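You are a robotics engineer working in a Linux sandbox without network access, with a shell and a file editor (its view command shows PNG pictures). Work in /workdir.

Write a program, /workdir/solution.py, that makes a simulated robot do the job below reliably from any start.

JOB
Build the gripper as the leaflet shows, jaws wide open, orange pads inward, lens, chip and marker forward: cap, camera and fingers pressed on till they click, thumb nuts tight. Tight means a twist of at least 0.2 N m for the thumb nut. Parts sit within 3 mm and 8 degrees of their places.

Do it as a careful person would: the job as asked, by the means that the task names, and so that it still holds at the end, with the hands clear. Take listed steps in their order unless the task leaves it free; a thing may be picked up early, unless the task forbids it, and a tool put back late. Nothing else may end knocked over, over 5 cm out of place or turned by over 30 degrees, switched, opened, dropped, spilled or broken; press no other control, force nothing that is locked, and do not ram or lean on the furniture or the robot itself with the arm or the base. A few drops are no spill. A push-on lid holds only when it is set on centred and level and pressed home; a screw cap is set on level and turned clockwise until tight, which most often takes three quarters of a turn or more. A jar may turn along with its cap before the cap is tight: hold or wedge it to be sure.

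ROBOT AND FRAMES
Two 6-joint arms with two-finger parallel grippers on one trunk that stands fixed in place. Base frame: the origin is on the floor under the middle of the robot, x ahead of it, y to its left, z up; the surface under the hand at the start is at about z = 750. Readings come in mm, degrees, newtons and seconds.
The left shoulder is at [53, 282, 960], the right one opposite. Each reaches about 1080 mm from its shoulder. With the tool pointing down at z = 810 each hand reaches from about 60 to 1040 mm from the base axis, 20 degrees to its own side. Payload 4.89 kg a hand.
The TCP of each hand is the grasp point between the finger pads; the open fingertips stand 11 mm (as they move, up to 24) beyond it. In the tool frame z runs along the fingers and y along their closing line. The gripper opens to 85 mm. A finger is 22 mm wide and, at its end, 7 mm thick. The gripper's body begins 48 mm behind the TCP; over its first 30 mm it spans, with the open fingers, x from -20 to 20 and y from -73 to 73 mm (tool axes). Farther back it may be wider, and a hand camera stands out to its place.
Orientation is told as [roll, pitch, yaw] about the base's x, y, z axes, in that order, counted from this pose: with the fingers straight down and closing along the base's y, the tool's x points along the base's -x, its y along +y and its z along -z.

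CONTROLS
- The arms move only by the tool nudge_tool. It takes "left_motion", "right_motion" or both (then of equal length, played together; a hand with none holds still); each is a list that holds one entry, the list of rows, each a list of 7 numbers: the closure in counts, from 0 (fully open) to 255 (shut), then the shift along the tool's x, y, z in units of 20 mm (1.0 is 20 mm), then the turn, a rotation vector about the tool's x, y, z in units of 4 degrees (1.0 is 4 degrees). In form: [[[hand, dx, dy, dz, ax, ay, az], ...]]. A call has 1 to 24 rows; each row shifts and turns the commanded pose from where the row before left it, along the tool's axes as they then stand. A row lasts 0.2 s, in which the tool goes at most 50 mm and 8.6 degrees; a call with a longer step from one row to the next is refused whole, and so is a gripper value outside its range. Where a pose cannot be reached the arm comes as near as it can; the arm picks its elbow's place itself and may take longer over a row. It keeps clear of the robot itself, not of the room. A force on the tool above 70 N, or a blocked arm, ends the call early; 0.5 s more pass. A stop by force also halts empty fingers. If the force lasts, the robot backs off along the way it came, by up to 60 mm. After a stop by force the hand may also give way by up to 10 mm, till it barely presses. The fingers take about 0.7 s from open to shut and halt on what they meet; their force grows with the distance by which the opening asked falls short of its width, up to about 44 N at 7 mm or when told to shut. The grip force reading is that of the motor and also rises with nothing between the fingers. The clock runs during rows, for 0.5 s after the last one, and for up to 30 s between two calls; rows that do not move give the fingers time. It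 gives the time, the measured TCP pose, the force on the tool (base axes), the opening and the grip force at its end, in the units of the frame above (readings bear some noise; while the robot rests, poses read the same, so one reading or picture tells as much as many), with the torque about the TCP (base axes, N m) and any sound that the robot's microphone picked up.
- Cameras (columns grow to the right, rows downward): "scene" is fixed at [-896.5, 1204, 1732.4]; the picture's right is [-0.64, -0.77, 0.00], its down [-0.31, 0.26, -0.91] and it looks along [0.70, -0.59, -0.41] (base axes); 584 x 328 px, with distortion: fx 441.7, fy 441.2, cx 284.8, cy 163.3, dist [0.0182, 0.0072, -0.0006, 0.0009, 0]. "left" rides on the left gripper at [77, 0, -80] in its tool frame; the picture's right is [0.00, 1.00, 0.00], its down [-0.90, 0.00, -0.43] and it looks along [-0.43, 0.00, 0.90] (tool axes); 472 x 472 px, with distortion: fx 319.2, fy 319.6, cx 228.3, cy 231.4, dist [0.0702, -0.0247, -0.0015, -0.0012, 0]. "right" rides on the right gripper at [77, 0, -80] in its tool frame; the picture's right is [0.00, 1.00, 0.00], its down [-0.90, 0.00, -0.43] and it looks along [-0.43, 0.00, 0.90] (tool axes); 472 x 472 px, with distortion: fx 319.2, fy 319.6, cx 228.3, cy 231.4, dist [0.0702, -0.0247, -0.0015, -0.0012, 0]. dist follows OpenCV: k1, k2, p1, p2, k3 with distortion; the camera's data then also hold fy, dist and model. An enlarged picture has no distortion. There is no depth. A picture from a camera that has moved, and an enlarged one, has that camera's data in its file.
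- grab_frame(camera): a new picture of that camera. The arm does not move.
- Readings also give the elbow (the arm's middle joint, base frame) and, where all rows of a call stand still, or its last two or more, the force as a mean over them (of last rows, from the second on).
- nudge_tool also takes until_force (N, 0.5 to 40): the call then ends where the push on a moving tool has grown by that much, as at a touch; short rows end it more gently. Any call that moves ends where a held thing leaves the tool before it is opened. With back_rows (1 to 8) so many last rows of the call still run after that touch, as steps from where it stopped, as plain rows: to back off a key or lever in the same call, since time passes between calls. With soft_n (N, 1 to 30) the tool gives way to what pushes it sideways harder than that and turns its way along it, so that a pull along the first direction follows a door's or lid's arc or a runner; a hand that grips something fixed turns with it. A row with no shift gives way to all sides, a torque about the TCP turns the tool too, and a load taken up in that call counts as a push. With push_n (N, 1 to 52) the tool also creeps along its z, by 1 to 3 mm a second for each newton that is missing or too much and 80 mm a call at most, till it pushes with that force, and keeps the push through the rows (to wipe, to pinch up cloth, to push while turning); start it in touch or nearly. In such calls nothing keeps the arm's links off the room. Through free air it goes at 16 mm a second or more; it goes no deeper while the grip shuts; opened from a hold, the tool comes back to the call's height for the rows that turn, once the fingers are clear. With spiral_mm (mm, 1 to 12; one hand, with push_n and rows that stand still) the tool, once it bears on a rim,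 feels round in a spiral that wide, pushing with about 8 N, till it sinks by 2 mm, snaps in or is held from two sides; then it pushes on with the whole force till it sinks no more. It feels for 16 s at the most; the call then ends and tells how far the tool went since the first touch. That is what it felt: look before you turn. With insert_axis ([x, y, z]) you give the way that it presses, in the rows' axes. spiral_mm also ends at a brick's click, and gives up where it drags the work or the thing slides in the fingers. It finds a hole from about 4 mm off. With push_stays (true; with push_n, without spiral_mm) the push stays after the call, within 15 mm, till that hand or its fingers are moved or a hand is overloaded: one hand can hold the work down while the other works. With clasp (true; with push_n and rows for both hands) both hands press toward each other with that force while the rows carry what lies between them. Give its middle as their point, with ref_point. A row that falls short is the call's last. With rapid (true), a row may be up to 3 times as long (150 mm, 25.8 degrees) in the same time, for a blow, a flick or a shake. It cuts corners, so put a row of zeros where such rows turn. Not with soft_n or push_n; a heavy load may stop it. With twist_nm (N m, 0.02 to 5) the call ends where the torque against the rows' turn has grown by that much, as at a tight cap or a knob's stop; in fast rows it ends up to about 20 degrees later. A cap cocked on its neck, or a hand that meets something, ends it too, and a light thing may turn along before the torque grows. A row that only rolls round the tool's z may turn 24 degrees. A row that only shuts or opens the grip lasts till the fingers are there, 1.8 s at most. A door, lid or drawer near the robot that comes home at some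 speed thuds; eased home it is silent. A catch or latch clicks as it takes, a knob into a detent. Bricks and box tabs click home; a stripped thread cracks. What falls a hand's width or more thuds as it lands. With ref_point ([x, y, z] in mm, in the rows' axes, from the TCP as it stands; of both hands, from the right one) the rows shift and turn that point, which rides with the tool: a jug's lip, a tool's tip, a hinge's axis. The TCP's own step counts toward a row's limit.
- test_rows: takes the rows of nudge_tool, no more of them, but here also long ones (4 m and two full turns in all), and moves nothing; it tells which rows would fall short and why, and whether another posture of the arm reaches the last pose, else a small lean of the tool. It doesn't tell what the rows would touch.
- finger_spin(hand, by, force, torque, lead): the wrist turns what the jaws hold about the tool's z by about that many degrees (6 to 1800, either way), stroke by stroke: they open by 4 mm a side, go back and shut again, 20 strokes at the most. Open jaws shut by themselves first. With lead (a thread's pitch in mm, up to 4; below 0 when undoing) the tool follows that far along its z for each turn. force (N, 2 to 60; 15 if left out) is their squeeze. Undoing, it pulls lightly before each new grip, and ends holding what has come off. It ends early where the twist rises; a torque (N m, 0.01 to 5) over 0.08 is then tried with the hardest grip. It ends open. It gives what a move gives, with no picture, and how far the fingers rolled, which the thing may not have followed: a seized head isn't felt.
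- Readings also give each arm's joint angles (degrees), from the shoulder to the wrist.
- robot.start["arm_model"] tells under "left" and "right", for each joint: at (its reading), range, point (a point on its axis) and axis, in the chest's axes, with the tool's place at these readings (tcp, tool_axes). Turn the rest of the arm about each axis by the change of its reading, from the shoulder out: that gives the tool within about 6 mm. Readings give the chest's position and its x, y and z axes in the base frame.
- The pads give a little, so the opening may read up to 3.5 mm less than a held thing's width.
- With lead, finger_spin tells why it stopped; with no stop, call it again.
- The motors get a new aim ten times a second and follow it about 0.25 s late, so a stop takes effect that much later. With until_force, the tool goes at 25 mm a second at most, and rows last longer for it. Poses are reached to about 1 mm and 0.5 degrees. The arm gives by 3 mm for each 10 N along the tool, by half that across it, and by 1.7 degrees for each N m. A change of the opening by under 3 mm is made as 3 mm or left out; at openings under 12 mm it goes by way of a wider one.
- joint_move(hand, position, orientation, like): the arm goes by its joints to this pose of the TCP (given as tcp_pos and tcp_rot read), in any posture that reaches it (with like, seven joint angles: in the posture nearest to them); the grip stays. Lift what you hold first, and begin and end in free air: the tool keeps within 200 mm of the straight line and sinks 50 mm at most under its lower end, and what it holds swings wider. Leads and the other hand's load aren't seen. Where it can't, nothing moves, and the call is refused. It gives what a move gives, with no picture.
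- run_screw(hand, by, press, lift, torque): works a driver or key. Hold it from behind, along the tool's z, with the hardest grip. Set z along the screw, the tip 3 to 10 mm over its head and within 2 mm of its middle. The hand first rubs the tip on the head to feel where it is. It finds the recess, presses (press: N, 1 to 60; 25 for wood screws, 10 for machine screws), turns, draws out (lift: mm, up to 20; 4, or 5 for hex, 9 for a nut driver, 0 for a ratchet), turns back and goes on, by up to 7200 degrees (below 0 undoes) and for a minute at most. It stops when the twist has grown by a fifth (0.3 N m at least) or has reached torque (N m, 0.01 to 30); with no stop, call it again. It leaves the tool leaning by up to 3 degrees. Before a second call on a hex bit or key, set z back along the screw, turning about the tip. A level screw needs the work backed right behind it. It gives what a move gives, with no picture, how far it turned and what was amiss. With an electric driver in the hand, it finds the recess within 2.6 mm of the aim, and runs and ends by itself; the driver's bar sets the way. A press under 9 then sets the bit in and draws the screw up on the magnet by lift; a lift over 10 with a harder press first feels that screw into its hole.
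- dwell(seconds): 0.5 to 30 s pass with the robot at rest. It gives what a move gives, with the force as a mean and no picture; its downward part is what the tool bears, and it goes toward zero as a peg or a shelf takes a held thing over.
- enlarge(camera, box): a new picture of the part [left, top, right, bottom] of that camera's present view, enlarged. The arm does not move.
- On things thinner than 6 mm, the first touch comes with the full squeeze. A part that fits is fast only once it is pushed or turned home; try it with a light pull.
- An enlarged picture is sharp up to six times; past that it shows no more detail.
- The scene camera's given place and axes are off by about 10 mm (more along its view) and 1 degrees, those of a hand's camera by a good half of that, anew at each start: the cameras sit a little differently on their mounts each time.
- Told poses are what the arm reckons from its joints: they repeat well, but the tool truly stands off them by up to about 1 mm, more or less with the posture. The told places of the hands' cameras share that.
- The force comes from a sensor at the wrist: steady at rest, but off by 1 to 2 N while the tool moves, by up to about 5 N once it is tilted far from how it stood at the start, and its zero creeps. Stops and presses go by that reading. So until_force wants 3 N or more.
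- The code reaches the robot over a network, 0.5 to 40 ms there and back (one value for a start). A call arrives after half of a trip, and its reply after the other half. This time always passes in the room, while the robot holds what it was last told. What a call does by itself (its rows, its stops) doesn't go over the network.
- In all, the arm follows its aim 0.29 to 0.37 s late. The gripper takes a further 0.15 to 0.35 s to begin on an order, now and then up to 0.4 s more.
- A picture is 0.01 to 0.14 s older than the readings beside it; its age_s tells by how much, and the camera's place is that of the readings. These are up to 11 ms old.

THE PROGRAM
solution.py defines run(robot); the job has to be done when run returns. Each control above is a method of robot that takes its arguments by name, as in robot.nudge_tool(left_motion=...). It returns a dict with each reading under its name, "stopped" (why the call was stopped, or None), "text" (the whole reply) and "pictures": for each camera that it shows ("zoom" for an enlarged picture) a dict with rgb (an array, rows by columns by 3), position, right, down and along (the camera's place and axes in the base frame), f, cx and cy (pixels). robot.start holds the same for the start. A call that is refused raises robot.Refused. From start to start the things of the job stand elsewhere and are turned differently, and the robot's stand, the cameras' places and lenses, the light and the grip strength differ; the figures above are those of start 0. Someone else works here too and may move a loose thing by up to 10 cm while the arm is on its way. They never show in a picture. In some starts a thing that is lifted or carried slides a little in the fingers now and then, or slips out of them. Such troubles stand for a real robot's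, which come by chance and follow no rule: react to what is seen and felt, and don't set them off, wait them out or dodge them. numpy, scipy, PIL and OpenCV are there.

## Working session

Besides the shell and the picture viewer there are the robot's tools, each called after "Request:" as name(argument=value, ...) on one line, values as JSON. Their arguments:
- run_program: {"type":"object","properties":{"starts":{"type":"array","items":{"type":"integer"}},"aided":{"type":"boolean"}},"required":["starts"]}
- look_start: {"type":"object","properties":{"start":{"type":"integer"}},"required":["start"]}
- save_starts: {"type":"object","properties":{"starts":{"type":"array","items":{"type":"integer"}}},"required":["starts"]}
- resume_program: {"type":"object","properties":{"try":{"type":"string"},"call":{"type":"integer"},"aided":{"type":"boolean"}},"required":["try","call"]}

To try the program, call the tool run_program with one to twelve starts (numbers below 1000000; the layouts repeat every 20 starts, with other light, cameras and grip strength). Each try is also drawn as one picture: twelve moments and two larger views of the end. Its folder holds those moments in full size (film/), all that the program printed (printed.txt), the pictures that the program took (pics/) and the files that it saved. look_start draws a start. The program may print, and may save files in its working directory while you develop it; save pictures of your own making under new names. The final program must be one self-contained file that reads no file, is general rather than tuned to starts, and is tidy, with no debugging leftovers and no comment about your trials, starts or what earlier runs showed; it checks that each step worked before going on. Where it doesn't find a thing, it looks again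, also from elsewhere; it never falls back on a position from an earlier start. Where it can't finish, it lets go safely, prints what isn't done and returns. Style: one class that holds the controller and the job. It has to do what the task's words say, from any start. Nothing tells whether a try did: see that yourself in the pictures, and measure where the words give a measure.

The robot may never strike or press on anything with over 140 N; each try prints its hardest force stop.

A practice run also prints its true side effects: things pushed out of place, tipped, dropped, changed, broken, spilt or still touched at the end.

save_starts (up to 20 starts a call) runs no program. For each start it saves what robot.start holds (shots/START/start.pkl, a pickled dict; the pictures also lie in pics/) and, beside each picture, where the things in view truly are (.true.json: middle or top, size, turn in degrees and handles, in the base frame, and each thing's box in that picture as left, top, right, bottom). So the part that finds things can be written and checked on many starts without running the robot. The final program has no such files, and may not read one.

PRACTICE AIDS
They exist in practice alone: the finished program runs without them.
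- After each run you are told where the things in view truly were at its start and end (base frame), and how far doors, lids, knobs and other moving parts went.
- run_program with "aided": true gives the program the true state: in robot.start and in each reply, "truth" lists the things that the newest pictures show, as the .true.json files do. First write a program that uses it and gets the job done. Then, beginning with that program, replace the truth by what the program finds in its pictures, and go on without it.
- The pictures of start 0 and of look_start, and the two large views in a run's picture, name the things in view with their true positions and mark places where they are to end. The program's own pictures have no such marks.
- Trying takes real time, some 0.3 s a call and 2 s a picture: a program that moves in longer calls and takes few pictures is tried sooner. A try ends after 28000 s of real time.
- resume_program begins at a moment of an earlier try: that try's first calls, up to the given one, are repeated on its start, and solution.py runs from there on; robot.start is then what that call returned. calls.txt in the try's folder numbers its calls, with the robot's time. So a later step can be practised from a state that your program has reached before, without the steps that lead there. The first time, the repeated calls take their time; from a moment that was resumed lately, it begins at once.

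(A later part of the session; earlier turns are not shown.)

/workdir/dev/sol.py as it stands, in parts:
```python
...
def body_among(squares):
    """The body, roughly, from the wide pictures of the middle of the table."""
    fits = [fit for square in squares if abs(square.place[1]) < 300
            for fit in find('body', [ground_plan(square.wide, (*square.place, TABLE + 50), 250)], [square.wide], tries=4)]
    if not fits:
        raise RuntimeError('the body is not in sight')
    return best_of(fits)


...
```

Request:
run_program(starts=[220,221,223,224,225,226,229,230,232,234,236,239])

```text
start 220: the program ran to its end; ended at 1004 s after 557 calls; force stops 0; side effects: none; picture: runs/018_start220/film.png
truly, at the start (base frame, mm): gripper body middle [601.0, -92.0, 789.0], turned -150.0 degrees; gear motor middle [534.0, 244.0, 780.0], turned 178.0 degrees; pinion gear middle [527.0, 175.0, 764.0], turned -8.0 degrees; gear rack middle [619.0, 338.0, 771.0], turned -121.0 degrees; guide roller middle [688.0, 312.0, 764.0], turned 37.0 degrees; cover strip middle [520.0, -342.0, 762.0], turned 129.0 degrees; rubber fingertip middle [694.0, -539.0, 761.0], turned -173.0 degrees; gear rack middle [655.0, 97.0, 774.0], turned -2.0 degrees; guide roller middle [699.0, 236.0, 764.0], turned -94.0 degrees; cover strip middle [640.0, -357.0, 763.0], turned -90.0 degrees; rubber fingertip middle [708.0, -424.0, 774.0], turned 92.0 degrees; marker tile middle [680.0, -460.0, 785.0], turned -90.0 degrees; driver card middle [738.0, -460.0, 785.0], turned -90.0 degrees; shaft cap middle [783.0, 303.0, 757.0], turned 153.0 degrees; thumb nut middle [583.0, 148.0, 765.0], turned -106.0 degrees; gripper finger middle [735.0, -280.0, 769.0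], turned 41.0 degrees
truly, at the end (base frame, mm): gripper body middle [601.0, -92.0, 789.0], turned -150.0 degrees; gear motor middle [555.0, 56.0, 779.0], turned 39.0 degrees; pinion gear middle [527.0, 175.0, 764.0], turned -9.0 degrees; gear rack middle [619.0, 338.0, 771.0], turned -121.0 degrees; guide roller middle [581.0, -58.0, 802.0], turned 66.0 degrees; cover strip middle [520.0, -342.0, 762.0], turned 129.0 degrees; rubber fingertip middle [694.0, -539.0, 761.0], turned -173.0 degrees; gear rack middle [655.0, 98.0, 774.0], turned -2.0 degrees; guide roller middle [605.0, -85.0, 780.0], turned 49.0 degrees; cover strip middle [640.0, -357.0, 763.0], turned -90.0 degrees; rubber fingertip middle [708.0, -424.0, 774.0], turned 92.0 degrees; marker tile middle [680.0, -460.0, 785.0], turned -90.0 degrees; driver card middle [738.0, -460.0, 785.0], turned -90.0 degrees; shaft cap middle [783.0, 303.0, 757.0], turned 153.0 degrees; thumb nut middle [583.0, 148.0, 765.0], turned -106.0 degrees; gripper finger middle [735.0, -280.0, 769.0], turned 41.0 degrees
GIVEUP motor
GIVEUP rear roller

start 221: the program ran to its end; ended at 1602 s after 866 calls; force stops 0; side effects: none; picture: runs/018_start221/film.png
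truly, at the start (base frame, mm): gripper body middle [584.0, 59.0, 789.0], turned -141.0 degrees; gear motor middle [476.0, 474.0, 772.0], turned -75.0 degrees; pinion gear middle [540.0, 386.0, 764.0], turned -97.0 degrees; gear rack middle [593.0, 382.0, 774.0], turned -89.0 degrees; guide roller middle [659.0, 470.0, 756.0], turned -83.0 degrees; cover strip middle [518.0, -192.0, 763.0], turned -90.0 degrees; rubber fingertip middle [488.0, -331.0, 774.0], turned -14.0 degrees; gear rack middle [596.0, 260.0, 774.0], turned -89.0 degrees; guide roller middle [535.0, 296.0, 764.0], turned 106.0 degrees; cover strip middle [576.0, -192.0, 763.0], turned -90.0 degrees; rubber fingertip middle [591.0, -339.0, 774.0], turned -35.0 degrees; marker tile middle [630.0, -310.0, 785.0], turned -90.0 degrees; driver card middle [688.0, -310.0, 785.0], turned -90.0 degrees; shaft cap middle [469.0, 420.0, 765.0], turned -23.0 degrees; thumb nut middle [684.0, 395.0, 765.0], turned 127.0 degrees; gripper finger middle [463.0, -120.0, 765.0], turned -27.0 degrees
truly, at the end (base frame, mm): gripper body middle [584.0, 59.0, 789.0], turned -141.0 degrees; gear motor middle [583.0, 61.0, 794.0], turned -141.0 degrees; pinion gear middle [614.0, 98.0, 802.0], turned 90.0 degrees; gear rack middle [573.0, 172.0, 769.0], turned 36.0 degrees; guide roller middle [559.0, 90.0, 802.0], turned -96.0 degrees; cover strip middle [518.0, -192.0, 763.0], turned -90.0 degrees; gear rack middle [597.0, 263.0, 774.0], turned -91.0 degrees; guide roller middle [606.0, 32.0, 802.0], turned -34.0 degrees; cover strip middle [576.0, -192.0, 763.0], turned -90.0 degrees; rubber fingertip middle [591.0, -339.0, 774.0], turned -35.0 degrees; marker tile middle [630.0, -310.0, 785.0], turned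 -90.0 degrees; driver card middle [688.0, -310.0, 785.0], turned -90.0 degrees; shaft cap middle [469.0, 421.0, 765.0], turned -23.0 degrees; thumb nut middle [684.0, 395.0, 765.0], turned 127.0 degrees; gripper finger middle [463.0, -120.0, 765.0], turned -27.0 degrees; thumb nut middle [688.0, 210.0, 765.0], turned -146.0 degrees
GIVEUP pinion
GIVEUP front rack

start 223: the program did not end by itself; ended at 88 s after 67 calls; force stops 0; side effects: none; picture: runs/018_start223/film.png
truly, at the start (base frame, mm): gripper body middle [510.0, -10.0, 789.0], turned 13.0 degrees; gear motor middle [476.0, 370.0, 780.0], turned -81.0 degrees; pinion gear middle [425.0, 244.0, 763.0], turned 154.0 degrees; gear rack middle [565.0, 425.0, 772.0], turned -12.0 degrees; guide roller middle [644.0, 401.0, 764.0], turned -122.0 degrees; cover strip middle [449.0, -219.0, 763.0], turned 88.0 degrees; gear rack middle [555.0, 238.0, 774.0], turned -89.0 degrees; guide roller middle [554.0, 352.0, 764.0], turned -52.0 degrees; cover strip middle [574.0, -251.0, 763.0], turned -99.0 degrees; rubber fingertip middle [498.0, -332.0, 774.0], turned -2.0 degrees; marker tile middle [580.0, -360.0, 785.0], turned -90.0 degrees; driver card middle [638.0, -360.0, 785.0], turned -90.0 degrees; shaft cap middle [677.0, 285.0, 762.0], turned -16.0 degrees; thumb nut middle [610.0, 337.0, 765.0], turned 160.0 degrees; thumb nut middle [638.0, 171.0, 761.0], turned 171.0 degrees; gripper finger middle [627.0, -281.0, 769.0], turned -164.0 degrees
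truly, at the end (base frame, mm): gripper body middle [510.0, -10.0, 789.0], turned 13.0 degrees; gear motor middle [476.0, 370.0, 780.0], turned -81.0 degrees; pinion gear middle [425.0, 244.0, 763.0], turned 154.0 degrees; gear rack middle [565.0, 425.0, 772.0], turned -12.0 degrees; guide roller middle [644.0, 401.0, 764.0], turned -122.0 degrees; cover strip middle [449.0, -219.0, 763.0], turned 88.0 degrees; gear rack middle [555.0, 238.0, 774.0], turned -89.0 degrees; guide roller middle [554.0, 352.0, 764.0], turned -52.0 degrees; cover strip middle [574.0, -251.0, 763.0], turned -99.0 degrees; rubber fingertip middle [498.0, -332.0, 774.0], turned -2.0 degrees; marker tile middle [580.0, -360.0, 785.0], turned -90.0 degrees; driver card middle [638.0, -360.0, 785.0], turned -90.0 degrees; shaft cap middle [677.0, 285.0, 762.0], turned -16.0 degrees; thumb nut middle [610.0, 337.0, 765.0], turned 160.0 degrees; thumb nut middle [638.0, 171.0, 761.0], turned 171.0 degrees; gripper finger middle [627.0, -281.0, 769.0], turned -164.0 degrees

start 224: the program ran to its end; ended at 1236 s after 680 calls; force stops 0; side effects: none; picture: runs/018_start224/film.png
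truly, at the start (base frame, mm): gripper body middle [692.0, -110.0, 789.0], turned 120.0 degrees; gear motor middle [642.0, 278.0, 780.0], turned -60.0 degrees; pinion gear middle [630.0, 190.0, 764.0], turned -80.0 degrees; gear rack middle [706.0, 253.0, 774.0], turned -90.0 degrees; guide roller middle [756.0, 197.0, 764.0], turned -137.0 degrees; cover strip middle [597.0, -387.0, 763.0], turned 92.0 degrees; rubber fingertip middle [728.0, -526.0, 766.0], turned -119.0 degrees; gear rack middle [706.0, 131.0, 774.0], turned -90.0 degrees; guide roller middle [750.0, 296.0, 764.0], turned -32.0 degrees; cover strip middle [646.0, -399.0, 763.0], turned 94.0 degrees; rubber fingertip middle [692.0, -457.0, 774.0], turned -87.0 degrees; marker tile middle [730.0, -460.0, 785.0], turned -90.0 degrees; driver card middle [788.0, -460.0, 785.0], turned -90.0 degrees; shaft cap middle [661.0, 90.0, 765.0], turned -172.0 degrees; thumb nut middle [789.0, 241.0, 765.0], turned -8.0 degrees; gripper finger middle [830.0, -376.0, 766.0], turned 164.0 degrees
truly, at the end (base frame, mm): gripper body middle [692.0, -110.0, 789.0], turned 120.0 degrees; gear motor middle [694.0, -108.0, 794.0], turned -60.0 degrees; pinion gear middle [689.0, -75.0, 802.0], turned 101.0 degrees; gear rack middle [717.0, -129.0, 818.0], turned -58.0 degrees; guide roller middle [663.0, -127.0, 802.0], turned -172.0 degrees; cover strip middle [597.0, -387.0, 763.0], turned 92.0 degrees; rubber fingertip middle [728.0, -526.0, 766.0], turned -119.0 degrees; gear rack middle [648.0, 32.0, 791.0], turned -161.0 degrees; guide roller middle [726.0, -90.0, 802.0], turned -62.0 degrees; cover strip middle [646.0, -399.0, 763.0], turned 94.0 degrees; rubber fingertip middle [692.0, -457.0,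 774.0], turned -87.0 degrees; marker tile middle [730.0, -460.0, 785.0], turned -90.0 degrees; driver card middle [788.0, -460.0, 785.0], turned -90.0 degrees; shaft cap middle [661.0, 90.0, 765.0], turned -172.0 degrees; thumb nut middle [789.0, 241.0, 765.0], turned -8.0 degrees; gripper finger middle [830.0, -376.0, 766.0], turned 164.0 degrees
GIVEUP pinion
GIVEUP rear rack

start 225: the program ran to its end; ended at 1270 s after 769 calls; force stops 0; side effects: none; picture: runs/018_start225/film.png
truly, at the start (base frame, mm): gripper body middle [536.0, -42.0, 789.0], turned -165.0 degrees; gear motor middle [483.0, 304.0, 780.0], turned 172.0 degrees; pinion gear middle [611.0, 270.0, 764.0], turned 47.0 degrees; gear rack middle [597.0, 368.0, 770.0], turned -154.0 degrees; guide roller middle [584.0, 189.0, 764.0], turned -71.0 degrees; cover strip middle [472.0, -313.0, 761.0], turned -98.0 degrees; rubber fingertip middle [673.0, -225.0, 774.0], turned -8.0 degrees; gear rack middle [552.0, 117.0, 774.0], turned 11.0 degrees; cover strip middle [613.0, -310.0, 763.0], turned -4.0 degrees; rubber fingertip middle [548.0, -436.0, 774.0], turned -146.0 degrees; marker tile middle [630.0, -410.0, 785.0], turned -90.0 degrees; driver card middle [688.0, -410.0, 785.0], turned -90.0 degrees; shaft cap middle [472.0, 214.0, 765.0], turned -13.0 degrees; thumb nut middle [664.0, 188.0, 765.0], turned -102.0 degrees; gripper finger middle [720.0, -335.0, 769.0], turned 148.0 degrees; thumb nut middle [682.0, 118.0, 765.0], turned 179.0 degrees
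truly, at the end (base frame, mm): gripper body middle [537.0, -42.0, 789.0], turned -165.0 degrees; gear motor middle [536.0, -40.0, 794.0], turned 105.0 degrees; pinion gear middle [536.0, -40.0, 802.0], turned 15.0 degrees; gear rack middle [563.0, -22.0, 812.0], turned 15.0 degrees; cover strip middle [526.0, -4.0, 814.0], turned -165.0 degrees; rubber fingertip middle [674.0, -225.0, 774.0], turned -8.0 degrees; gear rack middle [510.0, -57.0, 812.0], turned -165.0 degrees; guide roller middle [545.0, -76.0, 802.0], turned -81.0 degrees; rubber fingertip middle [548.0, -436.0, 774.0], turned -146.0 degrees; marker tile middle [630.0, -410.0, 785.0], turned -90.0 degrees; driver card middle [688.0, -410.0, 785.0], turned -90.0 degrees; shaft cap middle [480.0, 175.0, 765.0], turned 32.0 degrees; thumb nut middle [664.0, 188.0, 765.0], turned -102.0 degrees; gripper finger middle [720.0, -335.0, 769.0], turned 148.0 degrees; thumb nut middle [682.0, 118.0, 765.0], turned 179.0 degrees; gripper finger middle [626.0, -362.0, 769.0], turned 82.0 degrees
GIVEUP rear cover
GIVEUP cap

start 226: the program ran to its end; ended at 1811 s after 1013 calls; force stops 0; side effects: none; picture: runs/018_start226/film.png
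truly, at the start (base frame, mm): gripper body middle [564.0, 32.0, 789.0], turned 12.0 degrees; gear motor middle [447.0, 469.0, 779.0], turned 162.0 degrees; pinion gear middle [451.0, 353.0, 764.0], turned 27.0 degrees; gear rack middle [543.0, 431.0, 774.0], turned -72.0 degrees; guide roller middle [504.0, 357.0, 764.0], turned 14.0 degrees; cover strip middle [621.0, -368.0, 760.0], turned -11.0 degrees; rubber fingertip middle [442.0, -228.0, 774.0], turned 29.0 degrees; gear rack middle [553.0, 286.0, 774.0], turned -88.0 degrees; guide roller middle [625.0, 388.0, 764.0], turned -88.0 degrees; cover strip middle [520.0, -192.0, 763.0], turned -87.0 degrees; rubber fingertip middle [608.0, -202.0, 774.0], turned 113.0 degrees; marker tile middle [580.0, -307.0, 785.0], turned -87.0 degrees; driver card middle [638.0, -304.0, 785.0], turned -87.0 degrees; shaft cap middle [437.0, 263.0, 765.0], turned 153.0 degrees; thumb nut middle [641.0, 341.0, 765.0], turned -124.0 degrees; gripper finger middle [640.0, -144.0, 769.0], turned 75.0 degrees
truly, at the end (base frame, mm): gripper body middle [564.0, 32.0, 789.0], turned 12.0 degrees; gear motor middle [564.0, 30.0, 794.0], turned 12.0 degrees; pinion gear middle [564.0, 29.0, 802.0], turned -77.0 degrees; gear rack middle [592.0, 46.0, 812.0], turned 12.0 degrees; guide roller middle [557.0, 66.0, 802.0], turned -8.0 degrees; cover strip middle [572.0, -7.0, 814.0], turned 12.0 degrees; rubber fingertip middle [442.0, -228.0, 774.0], turned 29.0 degrees; gear rack middle [538.0, 14.0, 812.0], turned -168.0 degrees; cover strip middle [555.0, -62.0, 755.0], turned 180.0 degrees; rubber fingertip middle [608.0, -202.0, 774.0], turned 113.0 degrees; marker tile middle [580.0, -307.0, 785.0], turned -87.0 degrees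; driver card middle [638.0, -304.0, 785.0], turned -87.0 degrees; shaft cap middle [564.0, 30.0, 815.0], turned 22.0 degrees; thumb nut middle [572.0, -7.0, 826.0], turned 142.0 degrees; gripper finger middle [640.0, -144.0, 769.0], turned 75.0 degrees; thumb nut middle [596.0, 37.0, 800.0], turned -112.0 degrees
GIVEUP rear cover
GIVEUP rear nut

start 229: the program ran to its end; ended at 2028 s after 1227 calls; force stops 0; side effects: none; picture: runs/018_start229/film.png
truly, at the start (base frame, mm): gripper body middle [667.0, -30.0, 789.0], turned -139.0 degrees; gear motor middle [799.0, 268.0, 780.0], turned 59.0 degrees; pinion gear middle [589.0, 248.0, 764.0], turned -111.0 degrees; gear rack middle [702.0, 293.0, 774.0], turned 100.0 degrees; guide roller middle [597.0, 353.0, 764.0], turned -97.0 degrees; cover strip middle [812.0, -274.0, 763.0], turned 67.0 degrees; rubber fingertip middle [584.0, -215.0, 774.0], turned -158.0 degrees; gear rack middle [675.0, 186.0, 774.0], turned -89.0 degrees; guide roller middle [634.0, 236.0, 764.0], turned 176.0 degrees; cover strip middle [674.0, -297.0, 763.0], turned -75.0 degrees; rubber fingertip middle [742.0, -327.0, 774.0], turned 116.0 degrees; marker tile middle [730.0, -391.0, 785.0], turned -90.0 degrees; driver card middle [789.0, -390.0, 785.0], turned -90.0 degrees; shaft cap middle [586.0, 175.0, 765.0], turned 130.0 degrees; thumb nut middle [782.0, 214.0, 765.0], turned -95.0 degrees; gripper finger middle [576.0, -264.0, 769.0], turned -74.0 degrees
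truly, at the end (base frame, mm): gripper body middle [667.0, -30.0, 789.0], turned -139.0 degrees; gear motor middle [665.0, -27.0, 794.0], turned -49.0 degrees; pinion gear middle [665.0, -27.0, 802.0], turned -136.0 degrees; gear rack middle [680.0, -1.0, 812.0], turned 41.0 degrees; cover strip middle [689.0, -56.0, 814.0], turned 41.0 degrees; rubber fingertip middle [584.0, -215.0, 774.0], turned -158.0 degrees; gear rack middle [650.0, -54.0, 812.0], turned -139.0 degrees; cover strip middle [641.0, 0.0, 814.0], turned 41.0 degrees; rubber fingertip middle [742.0, -327.0, 774.0], turned 116.0 degrees; marker tile middle [662.0, 43.0, 797.0], turned -139.0 degrees; driver card middle [639.0, -51.0, 831.0], turned 175.0 degrees; shaft cap middle [665.0, -27.0, 815.0], turned 42.0 degrees; thumb nut middle [689.0, -56.0, 826.0], turned 170.0 degrees; gripper finger middle [576.0, -264.0, 769.0], turned -74.0 degrees; thumb nut middle [641.0, 0.0, 826.0], turned 129.0 degrees; gripper finger middle [627.0, -417.0, 769.0], turned 126.0 degrees
GIVEUP driver card

start 230: the program ran to its end; ended at 2174 s after 1261 calls; force stops 0; side effects: none; picture: runs/018_start230/film.png
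truly, at the start (base frame, mm): gripper body middle [699.0, 93.0, 789.0], turned -154.0 degrees; gear motor middle [623.0, 481.0, 780.0], turned -80.0 degrees; pinion gear middle [769.0, 434.0, 764.0], turned 111.0 degrees; gear rack middle [700.0, 447.0, 774.0], turned -88.0 degrees; guide roller middle [764.0, 490.0, 764.0], turned -68.0 degrees; cover strip middle [588.0, -64.0, 761.0], turned -175.0 degrees; rubber fingertip middle [849.0, -212.0, 760.0], turned -16.0 degrees; gear rack middle [706.0, 326.0, 774.0], turned -88.0 degrees; guide roller middle [712.0, 524.0, 756.0], turned 68.0 degrees; cover strip middle [676.0, -142.0, 763.0], turned -90.0 degrees; rubber fingertip middle [686.0, -300.0, 774.0], turned -132.0 degrees; marker tile middle [730.0, -260.0, 785.0], turned -90.0 degrees; driver card middle [788.0, -260.0, 785.0], turned -90.0 degrees; shaft cap middle [647.0, 320.0, 765.0], turned -38.0 degrees; thumb nut middle [796.0, 356.0, 765.0], turned 141.0 degrees; gripper finger middle [610.0, -262.0, 769.0], turned -35.0 degrees
truly, at the end (base frame, mm): gripper body middle [699.0, 94.0, 789.0], turned -154.0 degrees; gear motor middle [697.0, 96.0, 794.0], turned -154.0 degrees; pinion gear middle [697.0, 96.0, 802.0], turned 26.0 degrees; gear rack middle [721.0, 118.0, 812.0], turned 26.0 degrees; cover strip middle [714.0, 63.0, 814.0], turned -154.0 degrees; rubber fingertip middle [849.0, -212.0, 760.0], turned -16.0 degrees; gear rack middle [675.0, 74.0, 812.0], turned -154.0 degrees; cover strip middle [681.0, 130.0, 814.0], turned -154.0 degrees; rubber fingertip middle [686.0, -300.0, 774.0], turned -132.0 degrees; marker tile middle [723.0, 127.0, 817.0], turned 158.0 degrees; driver card middle [633.0, 127.0, 797.0], turned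 -155.0 degrees; shaft cap middle [697.0, 96.0, 815.0], turned -96.0 degrees; thumb nut middle [681.0, 129.0, 826.0], turned 1.0 degrees; gripper finger middle [610.0, -262.0, 769.0], turned -35.0 degrees; thumb nut middle [714.0, 63.0, 826.0], turned -7.0 degrees; gripper finger middle [725.0, -212.0, 769.0], turned 38.0 degrees
GIVEUP camera
GIVEUP marker tile

start 232: the program ran to its end; ended at 680 s after 417 calls; force stops 0; side effects: none; picture: runs/018_start232/film.png
truly, at the start (base frame, mm): gripper body middle [704.0, 57.0, 789.0], turned 162.0 degrees; gear motor middle [621.0, 493.0, 780.0], turned -10.0 degrees; pinion gear middle [608.0, 432.0, 764.0], turned 29.0 degrees; gear rack middle [725.0, 444.0, 774.0], turned -96.0 degrees; guide roller middle [793.0, 463.0, 764.0], turned -122.0 degrees; cover strip middle [593.0, -302.0, 763.0], turned -81.0 degrees; rubber fingertip middle [719.0, -335.0, 761.0], turned -175.0 degrees; gear rack middle [669.0, 246.0, 769.0], turned 15.0 degrees; guide roller middle [777.0, 432.0, 764.0], turned -179.0 degrees; cover strip middle [676.0, -142.0, 763.0], turned -90.0 degrees; rubber fingertip middle [786.0, -200.0, 774.0], turned -156.0 degrees; marker tile middle [730.0, -260.0, 785.0], turned -90.0 degrees; driver card middle [788.0, -260.0, 785.0], turned -90.0 degrees; shaft cap middle [566.0, 266.0, 757.0], turned 159.0 degrees; thumb nut middle [792.0, 354.0, 765.0], turned -96.0 degrees; gripper finger middle [561.0, -86.0, 761.0], turned -11.0 degrees
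truly, at the end (base frame, mm): gripper body middle [704.0, 57.0, 789.0], turned 162.0 degrees; gear motor middle [704.0, 59.0, 794.0], turned -109.0 degrees; pinion gear middle [608.0, 432.0, 764.0], turned 29.0 degrees; gear rack middle [725.0, 444.0, 774.0], turned -96.0 degrees; guide roller middle [794.0, 461.0, 764.0], turned -123.0 degrees; cover strip middle [593.0, -302.0, 763.0], turned -81.0 degrees; rubber fingertip middle [719.0, -335.0, 761.0], turned -175.0 degrees; gear rack middle [669.0, 246.0, 769.0], turned 15.0 degrees; guide roller middle [783.0, 431.0, 764.0], turned -179.0 degrees; cover strip middle [676.0, -142.0, 763.0], turned -90.0 degrees; rubber fingertip middle [786.0, -200.0, 774.0], turned -156.0 degrees; marker tile middle [730.0, -260.0, 785.0], turned -90.0 degrees; driver card middle [788.0, -260.0, 785.0], turned -90.0 degrees; shaft cap middle [566.0, 266.0, 757.0], turned 159.0 degrees; thumb nut middle [792.0, 354.0, 765.0], turned -96.0 degrees; gripper finger middle [561.0, -86.0, 761.0], turned -11.0 degrees
GIVEUP front roller
GIVEUP rear roller

start 234: the program ran to its end; ended at 2152 s after 1316 calls; force stops 0; side effects: none; picture: runs/018_start234/film.png
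truly, at the start (base frame, mm): gripper body middle [474.0, -80.0, 789.0], turned -34.0 degrees; gear motor middle [434.0, 289.0, 780.0], turned -31.0 degrees; pinion gear middle [438.0, 197.0, 764.0], turned -42.0 degrees; gear rack middle [551.0, 259.0, 774.0], turned 42.0 degrees; guide roller middle [629.0, 199.0, 764.0], turned -105.0 degrees; gear rack middle [528.0, 133.0, 774.0], turned 173.0 degrees; guide roller middle [640.0, 274.0, 764.0], turned 149.0 degrees; cover strip middle [526.0, -342.0, 763.0], turned -90.0 degrees; marker tile middle [580.0, -460.0, 785.0], turned -90.0 degrees; driver card middle [638.0, -460.0, 785.0], turned -90.0 degrees; shaft cap middle [442.0, 62.0, 762.0], turned -51.0 degrees; thumb nut middle [605.0, 159.0, 765.0], turned 27.0 degrees; thumb nut middle [662.0, 100.0, 765.0], turned 44.0 degrees; gripper finger middle [578.0, -396.0, 769.0], turned -179.0 degrees; wrist camera middle [668.0, -389.0, 762.0], turned 68.0 degrees; leaflet middle [845.0, -32.0, 883.0], turned -80.0 degrees
truly, at the end (base frame, mm): gripper body middle [474.0, -80.0, 789.0], turned -35.0 degrees; gear motor middle [473.0, -82.0, 794.0], turned -125.0 degrees; pinion gear middle [473.0, -82.0, 802.0], turned -123.0 degrees; gear rack middle [503.0, -92.0, 812.0], turned -35.0 degrees; cover strip middle [451.0, -113.0, 814.0], turned 145.0 degrees; rubber fingertip middle [517.0, -113.0, 876.0], turned -35.0 degrees; gear rack middle [442.0, -73.0, 812.0], turned 145.0 degrees; cover strip middle [494.0, -52.0, 814.0], turned -35.0 degrees; rubber fingertip middle [429.0, -52.0, 876.0], turned 145.0 degrees; shaft cap middle [473.0, -82.0, 815.0], turned -85.0 degrees; thumb nut middle [494.0, -52.0, 826.0], turned -75.0 degrees;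 gripper finger middle [522.0, -117.0, 844.0], turned -35.0 degrees; thumb nut middle [452.0, -112.0, 826.0], turned -39.0 degrees; gripper finger middle [424.0, -48.0, 844.0], turned 145.0 degrees; wrist camera middle [507.0, -33.0, 824.0], turned -35.0 degrees; table scale tare button middle [644.0, 570.0, 769.0], slid to -0.0 (shut 0.0, open 2.0)
truly, parts that move: table scale tare button slides from 0 (shut) to 2 (open) mm: -0 at the start, -0 to -0 on the way, -0 at the end
GIVEUP driver card

start 236: the program ran to its end; ended at 2286 s after 1373 calls; force stops 0; side effects: none; picture: runs/018_start236/film.png
truly, at the start (base frame, mm): gripper body middle [598.0, 18.0, 789.0], turned 17.0 degrees; gear motor middle [546.0, 401.0, 780.0], turned -119.0 degrees; pinion gear middle [538.0, 303.0, 764.0], turned -85.0 degrees; gear rack middle [669.0, 331.0, 774.0], turned 80.0 degrees; guide roller middle [620.0, 413.0, 760.0], turned -161.0 degrees; cover strip middle [526.0, -400.0, 762.0], turned -74.0 degrees; rubber fingertip middle [494.0, -176.0, 761.0], turned 110.0 degrees; gear rack middle [634.0, 220.0, 774.0], turned -99.0 degrees; guide roller middle [626.0, 354.0, 764.0], turned -158.0 degrees; cover strip middle [626.0, -242.0, 763.0], turned -90.0 degrees; rubber fingertip middle [710.0, -384.0, 774.0], turned 179.0 degrees; marker tile middle [680.0, -360.0, 785.0], turned -90.0 degrees; driver card middle [738.0, -360.0, 785.0], turned -90.0 degrees; shaft cap middle [761.0, 178.0, 760.0], turned -101.0 degrees; thumb nut middle [734.0, 381.0, 765.0], turned 40.0 degrees; gripper finger middle [518.0, -276.0, 765.0], turned -163.0 degrees
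truly, at the end (base frame, mm): gripper body middle [598.0, 19.0, 789.0], turned 17.0 degrees; gear motor middle [598.0, 17.0, 794.0], turned -163.0 degrees; pinion gear middle [599.0, 17.0, 802.0], turned -162.0 degrees; gear rack middle [574.0, -1.0, 812.0], turned -163.0 degrees; cover strip middle [588.0, 52.0, 814.0], turned 17.0 degrees; rubber fingertip middle [649.0, 32.0, 876.0], turned 16.0 degrees; gear rack middle [624.0, 34.0, 812.0], turned 17.0 degrees; cover strip middle [609.0, -19.0, 814.0], turned -163.0 degrees; rubber fingertip middle [549.0, 2.0, 876.0], turned -163.0 degrees; marker tile middle [572.0, -49.0, 797.0], turned 17.0 degrees; driver card middle [658.0, -25.0, 797.0], turned 17.0 degrees; shaft cap middle [598.0, 17.0, 815.0], turned 38.0 degrees; thumb nut middle [588.0, 51.0, 826.0], turned -23.0 degrees; gripper finger middle [656.0, 33.0, 844.0], turned 16.0 degrees; thumb nut middle [609.0, -19.0, 826.0], turned -159.0 degrees; gripper finger middle [542.0, 0.0, 844.0], turned -163.0 degrees

start 239: the program ran to its end; ended at 1478 s after 900 calls; force stops 0; side effects: none; picture: runs/018_start239/film.png
truly, at the start (base frame, mm): gripper body middle [614.0, -65.0, 789.0], turned -151.0 degrees; gear motor middle [725.0, 378.0, 777.0], turned -126.0 degrees; pinion gear middle [558.0, 241.0, 764.0], turned 9.0 degrees; gear rack middle [588.0, 332.0, 774.0], turned 89.0 degrees; guide roller middle [645.0, 205.0, 764.0], turned -9.0 degrees; cover strip middle [522.0, -344.0, 761.0], turned -104.0 degrees; rubber fingertip middle [768.0, -427.0, 774.0], turned -168.0 degrees; gear rack middle [671.0, 100.0, 772.0], turned 139.0 degrees; guide roller middle [748.0, 259.0, 764.0], turned -1.0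 degrees; cover strip middle [626.0, -292.0, 763.0], turned -90.0 degrees; rubber fingertip middle [602.0, -397.0, 774.0], turned 99.0 degrees; marker tile middle [680.0, -410.0, 785.0], turned -90.0 degrees; driver card middle [738.0, -410.0, 785.0], turned -90.0 degrees; shaft cap middle [801.0, 160.0, 760.0], turned 79.0 degrees; thumb nut middle [742.0, 221.0, 765.0], turned -89.0 degrees; gripper finger middle [585.0, -491.0, 760.0], turned 9.0 degrees
truly, at the end (base frame, mm): gripper body middle [614.0, -65.0, 789.0], turned -151.0 degrees; gear motor middle [612.0, -62.0, 794.0], turned 119.0 degrees; pinion gear middle [612.0, -62.0, 802.0], turned -57.0 degrees; gear rack middle [592.0, -84.0, 812.0], turned -151.0 degrees; cover strip middle [630.0, -95.0, 814.0], turned -151.0 degrees; rubber fingertip middle [768.0, -427.0, 774.0], turned -168.0 degrees; gear rack middle [633.0, -40.0, 812.0], turned 28.0 degrees; cover strip middle [595.0, -30.0, 814.0], turned 29.0 degrees; rubber fingertip middle [602.0, -397.0, 774.0], turned 99.0 degrees; marker tile middle [680.0, -410.0, 785.0], turned -90.0 degrees; driver card middle [599.0, -258.0, 761.0], turned 103.0 degrees; shaft cap middle [612.0, -62.0, 815.0], turned 164.0 degrees; thumb nut middle [595.0, -30.0, 826.0], turned -145.0 degrees; gripper finger middle [585.0, -491.0, 760.0], turned 9.0 degrees; thumb nut middle [820.0, 261.0, 757.0], turned -131.0 degrees; gripper finger middle [687.0, -363.0, 769.0], turned 33.0 degrees
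GIVEUP rear nut
GIVEUP driver card
```

```bash
cd /workdir; ls -la runs/018_start223 runs/016_start209; cat runs/018_start223/printed.txt runs/018_start223/log.txt; tail -3 runs/018_start223/calls.txt; tail -3 runs/016_start209/calls.txt; cat runs/016_start209/printed.txt; for k in 220 221 224 225 226 229 230 232 234 236 239; do echo "--$k"; grep -E "TESTDROP|TROUBLE|GIVEUP|on body" runs/018_start$k/log.txt | grep -v "test drop" | sed -E 's/RuntimeError//; s/on body \[([0-9.]+ [0-9.]+) [^]]*\]/onbody \1/' | cut -c1-100; done
```

```text
runs/016_start209:
total 10796
drwxr-xr-x  4 agent agent    4096 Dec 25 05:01 .
drwxr-xr-x 82 agent agent    4096 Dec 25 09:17 ..
-rw-r--r--  1 agent agent 9722371 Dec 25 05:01 calls.pkl
-rw-r--r--  1 agent agent    1305 Jan  1  1970 calls.txt
drwxr-xr-x  2 agent agent    4096 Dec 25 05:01 film
-rw-r--r--  1 agent agent 1219571 Jan  1  1970 film.png
-rw-r--r--  1 agent agent       0 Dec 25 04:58 log.txt
-rw-r--r--  1 agent agent       0 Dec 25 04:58 notes.pkl
drwxr-xr-x  2 agent agent    4096 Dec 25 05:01 pics
-rw-r--r--  1 agent agent       0 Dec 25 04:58 printed.txt
-rw-r--r--  1 agent agent   89918 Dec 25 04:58 solution.py

runs/018_start223:
total 11924
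drwxr-xr-x  4 agent agent     4096 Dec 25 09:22 .
drwxr-xr-x 82 agent agent     4096 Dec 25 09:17 ..
-rw-r--r--  1 agent agent 10795501 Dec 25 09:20 calls.pkl
-rw-r--r--  1 agent agent     1329 Jan  1  1970 calls.txt
drwxr-xr-x  2 agent agent     4096 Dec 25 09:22 film
-rw-r--r--  1 agent agent  1276176 Jan  1  1970 film.png
-rw-r--r--  1 agent agent       22 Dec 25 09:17 log.txt
-rw-r--r--  1 agent agent        0 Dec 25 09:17 notes.pkl
drwxr-xr-x  2 agent agent     4096 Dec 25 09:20 pics
-rw-r--r--  1 agent agent        0 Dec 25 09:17 printed.txt
-rw-r--r--  1 agent agent   107815 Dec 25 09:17 solution.py
===== motor 0 0 cpu 0
65 85.5 s enlarge
66 88.0 s nudge_tool
67 88.0 s enlarge
64 83.1 s enlarge
65 85.6 s nudge_tool
66 85.6 s enlarge
--220
TESTDROP motor [590.97 -45.91 864.49]
165/273 TROUBLE ('no motor is in sight') 
245/389 TROUBLE ('no motor is in sight') 
GIVEUP motor
TESTDROP front roller [594.38 -24.61 850.72]
TESTDROP rear roller [ 613.21 -104.37  850.24]
417/697 onbody 0.47 0.24 [664.91 -69.66 795.64] #28
423/710 TROUBLE ('no grasp of the roller is free') 
465/809 onbody 0.46 0.26 [664.86 -69.68 796.62] #31
471/820 TROUBLE ('no grasp of the roller is free') 
513/926 onbody 0.21 0.18 [ 620.29 -125.95  798.49] #34
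551/990 TROUBLE ('no roller is in sight') 
GIVEUP rear roller
--221
TESTDROP motor [566.83 116.64 863.38]
TESTDROP front roller [574.91 152.47 850.2 ]
TESTDROP rear roller [600.99  41.69 850.09]
344/581 TROUBLE ('no roller is in sight') 
425/714 TROUBLE ('no roller is in sight') 
466/782 onbody 0.65 0.64 [595.26  56.89 801.98] #39
TESTDROP pinion [578.37  81.59 849.27]
550/920 onbody 0.53 0.53 [577.9   83.92 808.59] #50
564/981 TROUBLE ('the left hand was stopped on its way: stopped in row 6 (left hand): the held thing
606/1040 onbody 0.53 0.53 [614.71  97.95 802.3 ] #55
612/1056 TROUBLE ('no grasp of the pinion is free') 
653/1143 onbody 0.55 0.54 [615.08  97.78 801.96] #59
659/1160 TROUBLE ('no grasp of the pinion is free') 
GIVEUP pinion
TESTDROP front rack [588.05 144.87 840.37]
774/1398 TROUBLE ('the rack was stopped or lost on its way: None') 
821/1474 onbody 0.23 0.20 [570.99 166.58 765.82] #72
855/1576 TROUBLE ('the front rack does not go in') 
GIVEUP front rack
--224
TESTDROP pinion [691.97 -96.2  839.45]
211/331 onbody 0.56 0.56 [692.94 -82.9  802.36] #25
217/345 TROUBLE ('no grasp of the pinion is free') 
259/435 onbody 0.59 0.59 [693.06 -82.89 802.33] #29
265/450 TROUBLE ('no grasp of the pinion is free') 
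307/539 onbody 0.56 0.57 [693.15 -82.91 802.27] #33
313/556 TROUBLE ('no grasp of the pinion is free') 
GIVEUP pinion
TESTDROP front rack [ 716.67 -108.76  860.76]
408/732 onbody 0.66 0.40 [ 707.58 -121.47  820.13] #38
442/788 TROUBLE ('the front rack does not sit right') 
485/849 onbody 0.62 0.62 [ 718.45 -129.26  818.49] #50
TESTDROP rear rack [683.57 -27.28 841.09]
572/1007 onbody 0.42 0.37 [ 713.98 -126.6   799.79] #60
578/1025 TROUBLE ('no grasp of the rack is free') 
620/1103 onbody 0.41 0.38 [ 713.98 -126.66  800.03] #63
626/1119 TROUBLE ('no grasp of the rack is free') 
668/1193 onbody 0.45 0.39 [ 716.64 -125.01  796.33] #66
674/1210 TROUBLE ('no grasp of the rack is free') 
GIVEUP rear rack
--225
216/336 TROUBLE ('the rack has been moved') 
TESTDROP rear rack [532.42  -2.64 860.91]
309/475 onbody 0.67 0.67 [531.42 -10.53 824.92] #40
TESTDROP front cover [521.54 -24.76 848.69]
396/619 onbody 0.75 0.75 [521.02 -26.04 813.78] #50
436/681 TROUBLE ('the cover was stopped or lost on its way: stopped in row 9 (right hand): the held 
TESTDROP rear cover [551.8  -93.91 849.02]
530/822 TROUBLE ('no grasp of the cover is free') 
572/898 TROUBLE ('no grasp of the cover is free') 
GIVEUP rear cover
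TESTDROP cap [522.58  17.25 839.9 ]
682/1093 TROUBLE ('the cap was stopped or lost on its way: None') 
758/1246 TROUBLE ('the cap does not go in') 
GIVEUP cap
--226
TESTDROP front cover [551.53 -55.64 848.1 ]
320/504 TROUBLE ('no grasp of the cover is free') 
362/590 TROUBLE ('no grasp of the cover is free') 
404/679 TROUBLE ('no grasp of the cover is free') 
446/775 TROUBLE ('no grasp of the cover is free') 
GIVEUP rear cover
TESTDROP cap [548.15  62.38 849.74]
540/941 onbody 0.54 0.54 [540.96  71.08 806.42] #55
TESTDROP front nut [578.75  42.86 851.69]
668/1165 onbody 0.20 0.19 [599.35  37.06 797.02] #73
761/1336 onbody 0.02 0.02 [558.87  66.45 836.35] #81
802/1421 TROUBLE ('no nut is in sight') 
843/1482 onbody 0.01 0.01 [560.29  68.19 822.04] #89
880/1556 TROUBLE ('no nut is in sight') 
921/1614 onbody 0.39 0.01 [596.37  37.22 800.82] #97
927/1628 TROUBLE ('no grasp of the nut is free') 
968/1713 onbody 0.01 0.02 [555.67  66.71 834.38] #100
1007/1794 TROUBLE ('no nut is in sight') 
GIVEUP rear nut
--229
TESTDROP cap [651.     8.52 849.91]
350/564 onbody 0.77 0.77 [650.16   9.05 826.18] #57
TESTDROP front nut [668.64  36.33 852.52]
438/706 onbody 0.80 0.80 [668.73  36.65 826.6 ] #69
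TESTDROP rear nut [694.6  -37.77 851.61]
572/947 onbody 0.76 0.75 [694.05 -37.09 827.18] #79
TESTDROP camera [ 697.5  -103.65  855.56]
TESTDROP driver card [624.43 -77.84 868.67]
808/1337 onbody 0.29 0.24 [656.78 -57.6  799.56] #100
847/1402 TROUBLE ('no card is in sight') 
889/1458 onbody 0.25 0.28 [638.76 -49.92 829.42] #108
930/1536 TROUBLE ('no card is in sight') 
972/1594 onbody 0.28 0.25 [638.41 -49.91 829.91] #116
1010/1655 TROUBLE ('no card is in sight') 
GIVEUP driver card
1055/1719 onbody 0.17 0.22 [686.54 -51.97 815.88] #124
TESTDROP marker tile [663.55  26.02 879.14]
1112/1821 onbody 0.28 0.26 [663.8   26.28 841.81] #128
1152/1896 TROUBLE ('no tile is in sight') 
1194/1954 onbody 0.51 0.33 [663.16  26.13 847.22] #136
--230
275/436 TROUBLE ('the cover was stopped or lost on its way: stopped in row 7 (right hand): the held 
TESTDROP front nut [682.05 133.27 851.39]
427/669 onbody 0.67 0.46 [683.85 137.91 830.93] #66
TESTDROP rear nut [711.05  69.73 850.94]
586/948 onbody 0.46 0.04 [709.01  84.71 824.53] #79
TESTDROP camera [713.96  25.67 856.31]
817/1368 TROUBLE ('no grasp of the camera is free') 
859/1452 TROUBLE ('no grasp of the camera is free') 
901/1536 TROUBLE ('no grasp of the camera is free') 
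GIVEUP camera
TESTDROP driver card [639.86 108.67 858.79]
995/1701 onbody 0.54 0.54 [639.57 107.96 846.31] #106
TESTDROP marker tile [715.13 110.62 868.9 ]
1080/1836 onbody 0.33 0.31 [715.05 127.61 797.76] #116
1127/1922 TROUBLE ('no tile is in sight') 
1168/1979 onbody 0.30 0.17 [713.01 144.63 800.21] #125
1208/2056 TROUBLE ('no tile is in sight') 
1249/2110 onbody 0.63 0.63 [722.04 128.18 817.66] #133
1255/2136 TROUBLE ('no grasp of the tile is free') 
GIVEUP marker tile
--232
114/194 TROUBLE ('the fingers missed the roller') 
163/274 TROUBLE ('the fingers missed the roller') 
212/348 TROUBLE ('the fingers missed the roller') 
261/424 TROUBLE ('the fingers missed the roller') 
GIVEUP front roller
312/508 TROUBLE ('the fingers missed the roller') 
361/584 TROUBLE ('the fingers missed the roller') 
410/666 TROUBLE ('the fingers missed the roller') 
GIVEUP rear roller
--234
TESTDROP driver card [ 483.64 -168.48  859.19]
651/1091 TROUBLE ('no grasp of the card is free') 
693/1157 TROUBLE ('no grasp of the card is free') 
735/1222 TROUBLE ('no grasp of the card is free') 
GIVEUP driver card
TESTDROP marker tile [ 433.76 -163.65  838.83]
TESTDROP left finger [ 438.55 -102.64  880.05]
TESTDROP right finger [522.4  -93.9  879.91]
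1077/1769 onbody 0.70 0.70 [ 492.93 -112.75  829.26] #125
TESTDROP left fingertip [433.37 -91.72 912.1 ]
1185/1948 onbody 0.58 0.44 [432.61 -91.89 835.55] #141
TESTDROP right fingertip [ 516.85 -122.84  911.03]
--236
TESTDROP driver card [657.76 -25.57 858.88]
647/1058 onbody 0.60 0.59 [657.24 -25.53 797.38] #89
654/1083 TROUBLE ('no grasp of the card is free') 
695/1163 onbody 0.47 0.47 [657.89 -25.48 797.29] #92
724/1227 onbody 0.20 0.16 [585.42  44.65 829.39] #98
TESTDROP marker tile [ 589.46 -102.62  838.84]
781/1327 onbody 0.52 0.30 [624.18 -91.12 770.1 ] #102
TESTDROP left finger [553.29 -23.54 879.37]
TESTDROP right finger [649.13  -9.12 879.  ]
1051/1762 onbody 0.61 0.27 [650.27 -10.36 854.96] #138
TESTDROP left fingertip [567.72 -44.61 911.79]
1139/1889 onbody 0.29 0.36 [630.52  20.76 789.57] #151
1145/1905 TROUBLE ('no grasp of the tip is free') 
1186/1984 onbody 0.52 0.52 [568.79 -40.12 833.31] #155
TESTDROP right fingertip [641.49  -2.33 912.07]
1333/2209 onbody 0.48 0.48 [640.66  -2.29 835.61] #177
--239
465/767 TROUBLE ('the nut was stopped or lost on its way: stopped in row 9 (left hand): the held thi
507/835 TROUBLE ('no grasp of the nut is free') 
548/903 TROUBLE ('no grasp of the nut is free') 
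589/978 TROUBLE ('no grasp of the nut is free') 
GIVEUP rear nut
685/1144 onbody 0.11 0.11 [572.69 -57.02 791.14] #89
700/1171 TROUBLE ('the right hand was stopped on its way: stopped in row 4 (right hand): the held th
751/1247 TROUBLE ('the fingers missed the card') 
843/1381 TROUBLE ('the fingers missed the card') 
893/1464 TROUBLE ('the fingers missed the card') 
GIVEUP driver card
```

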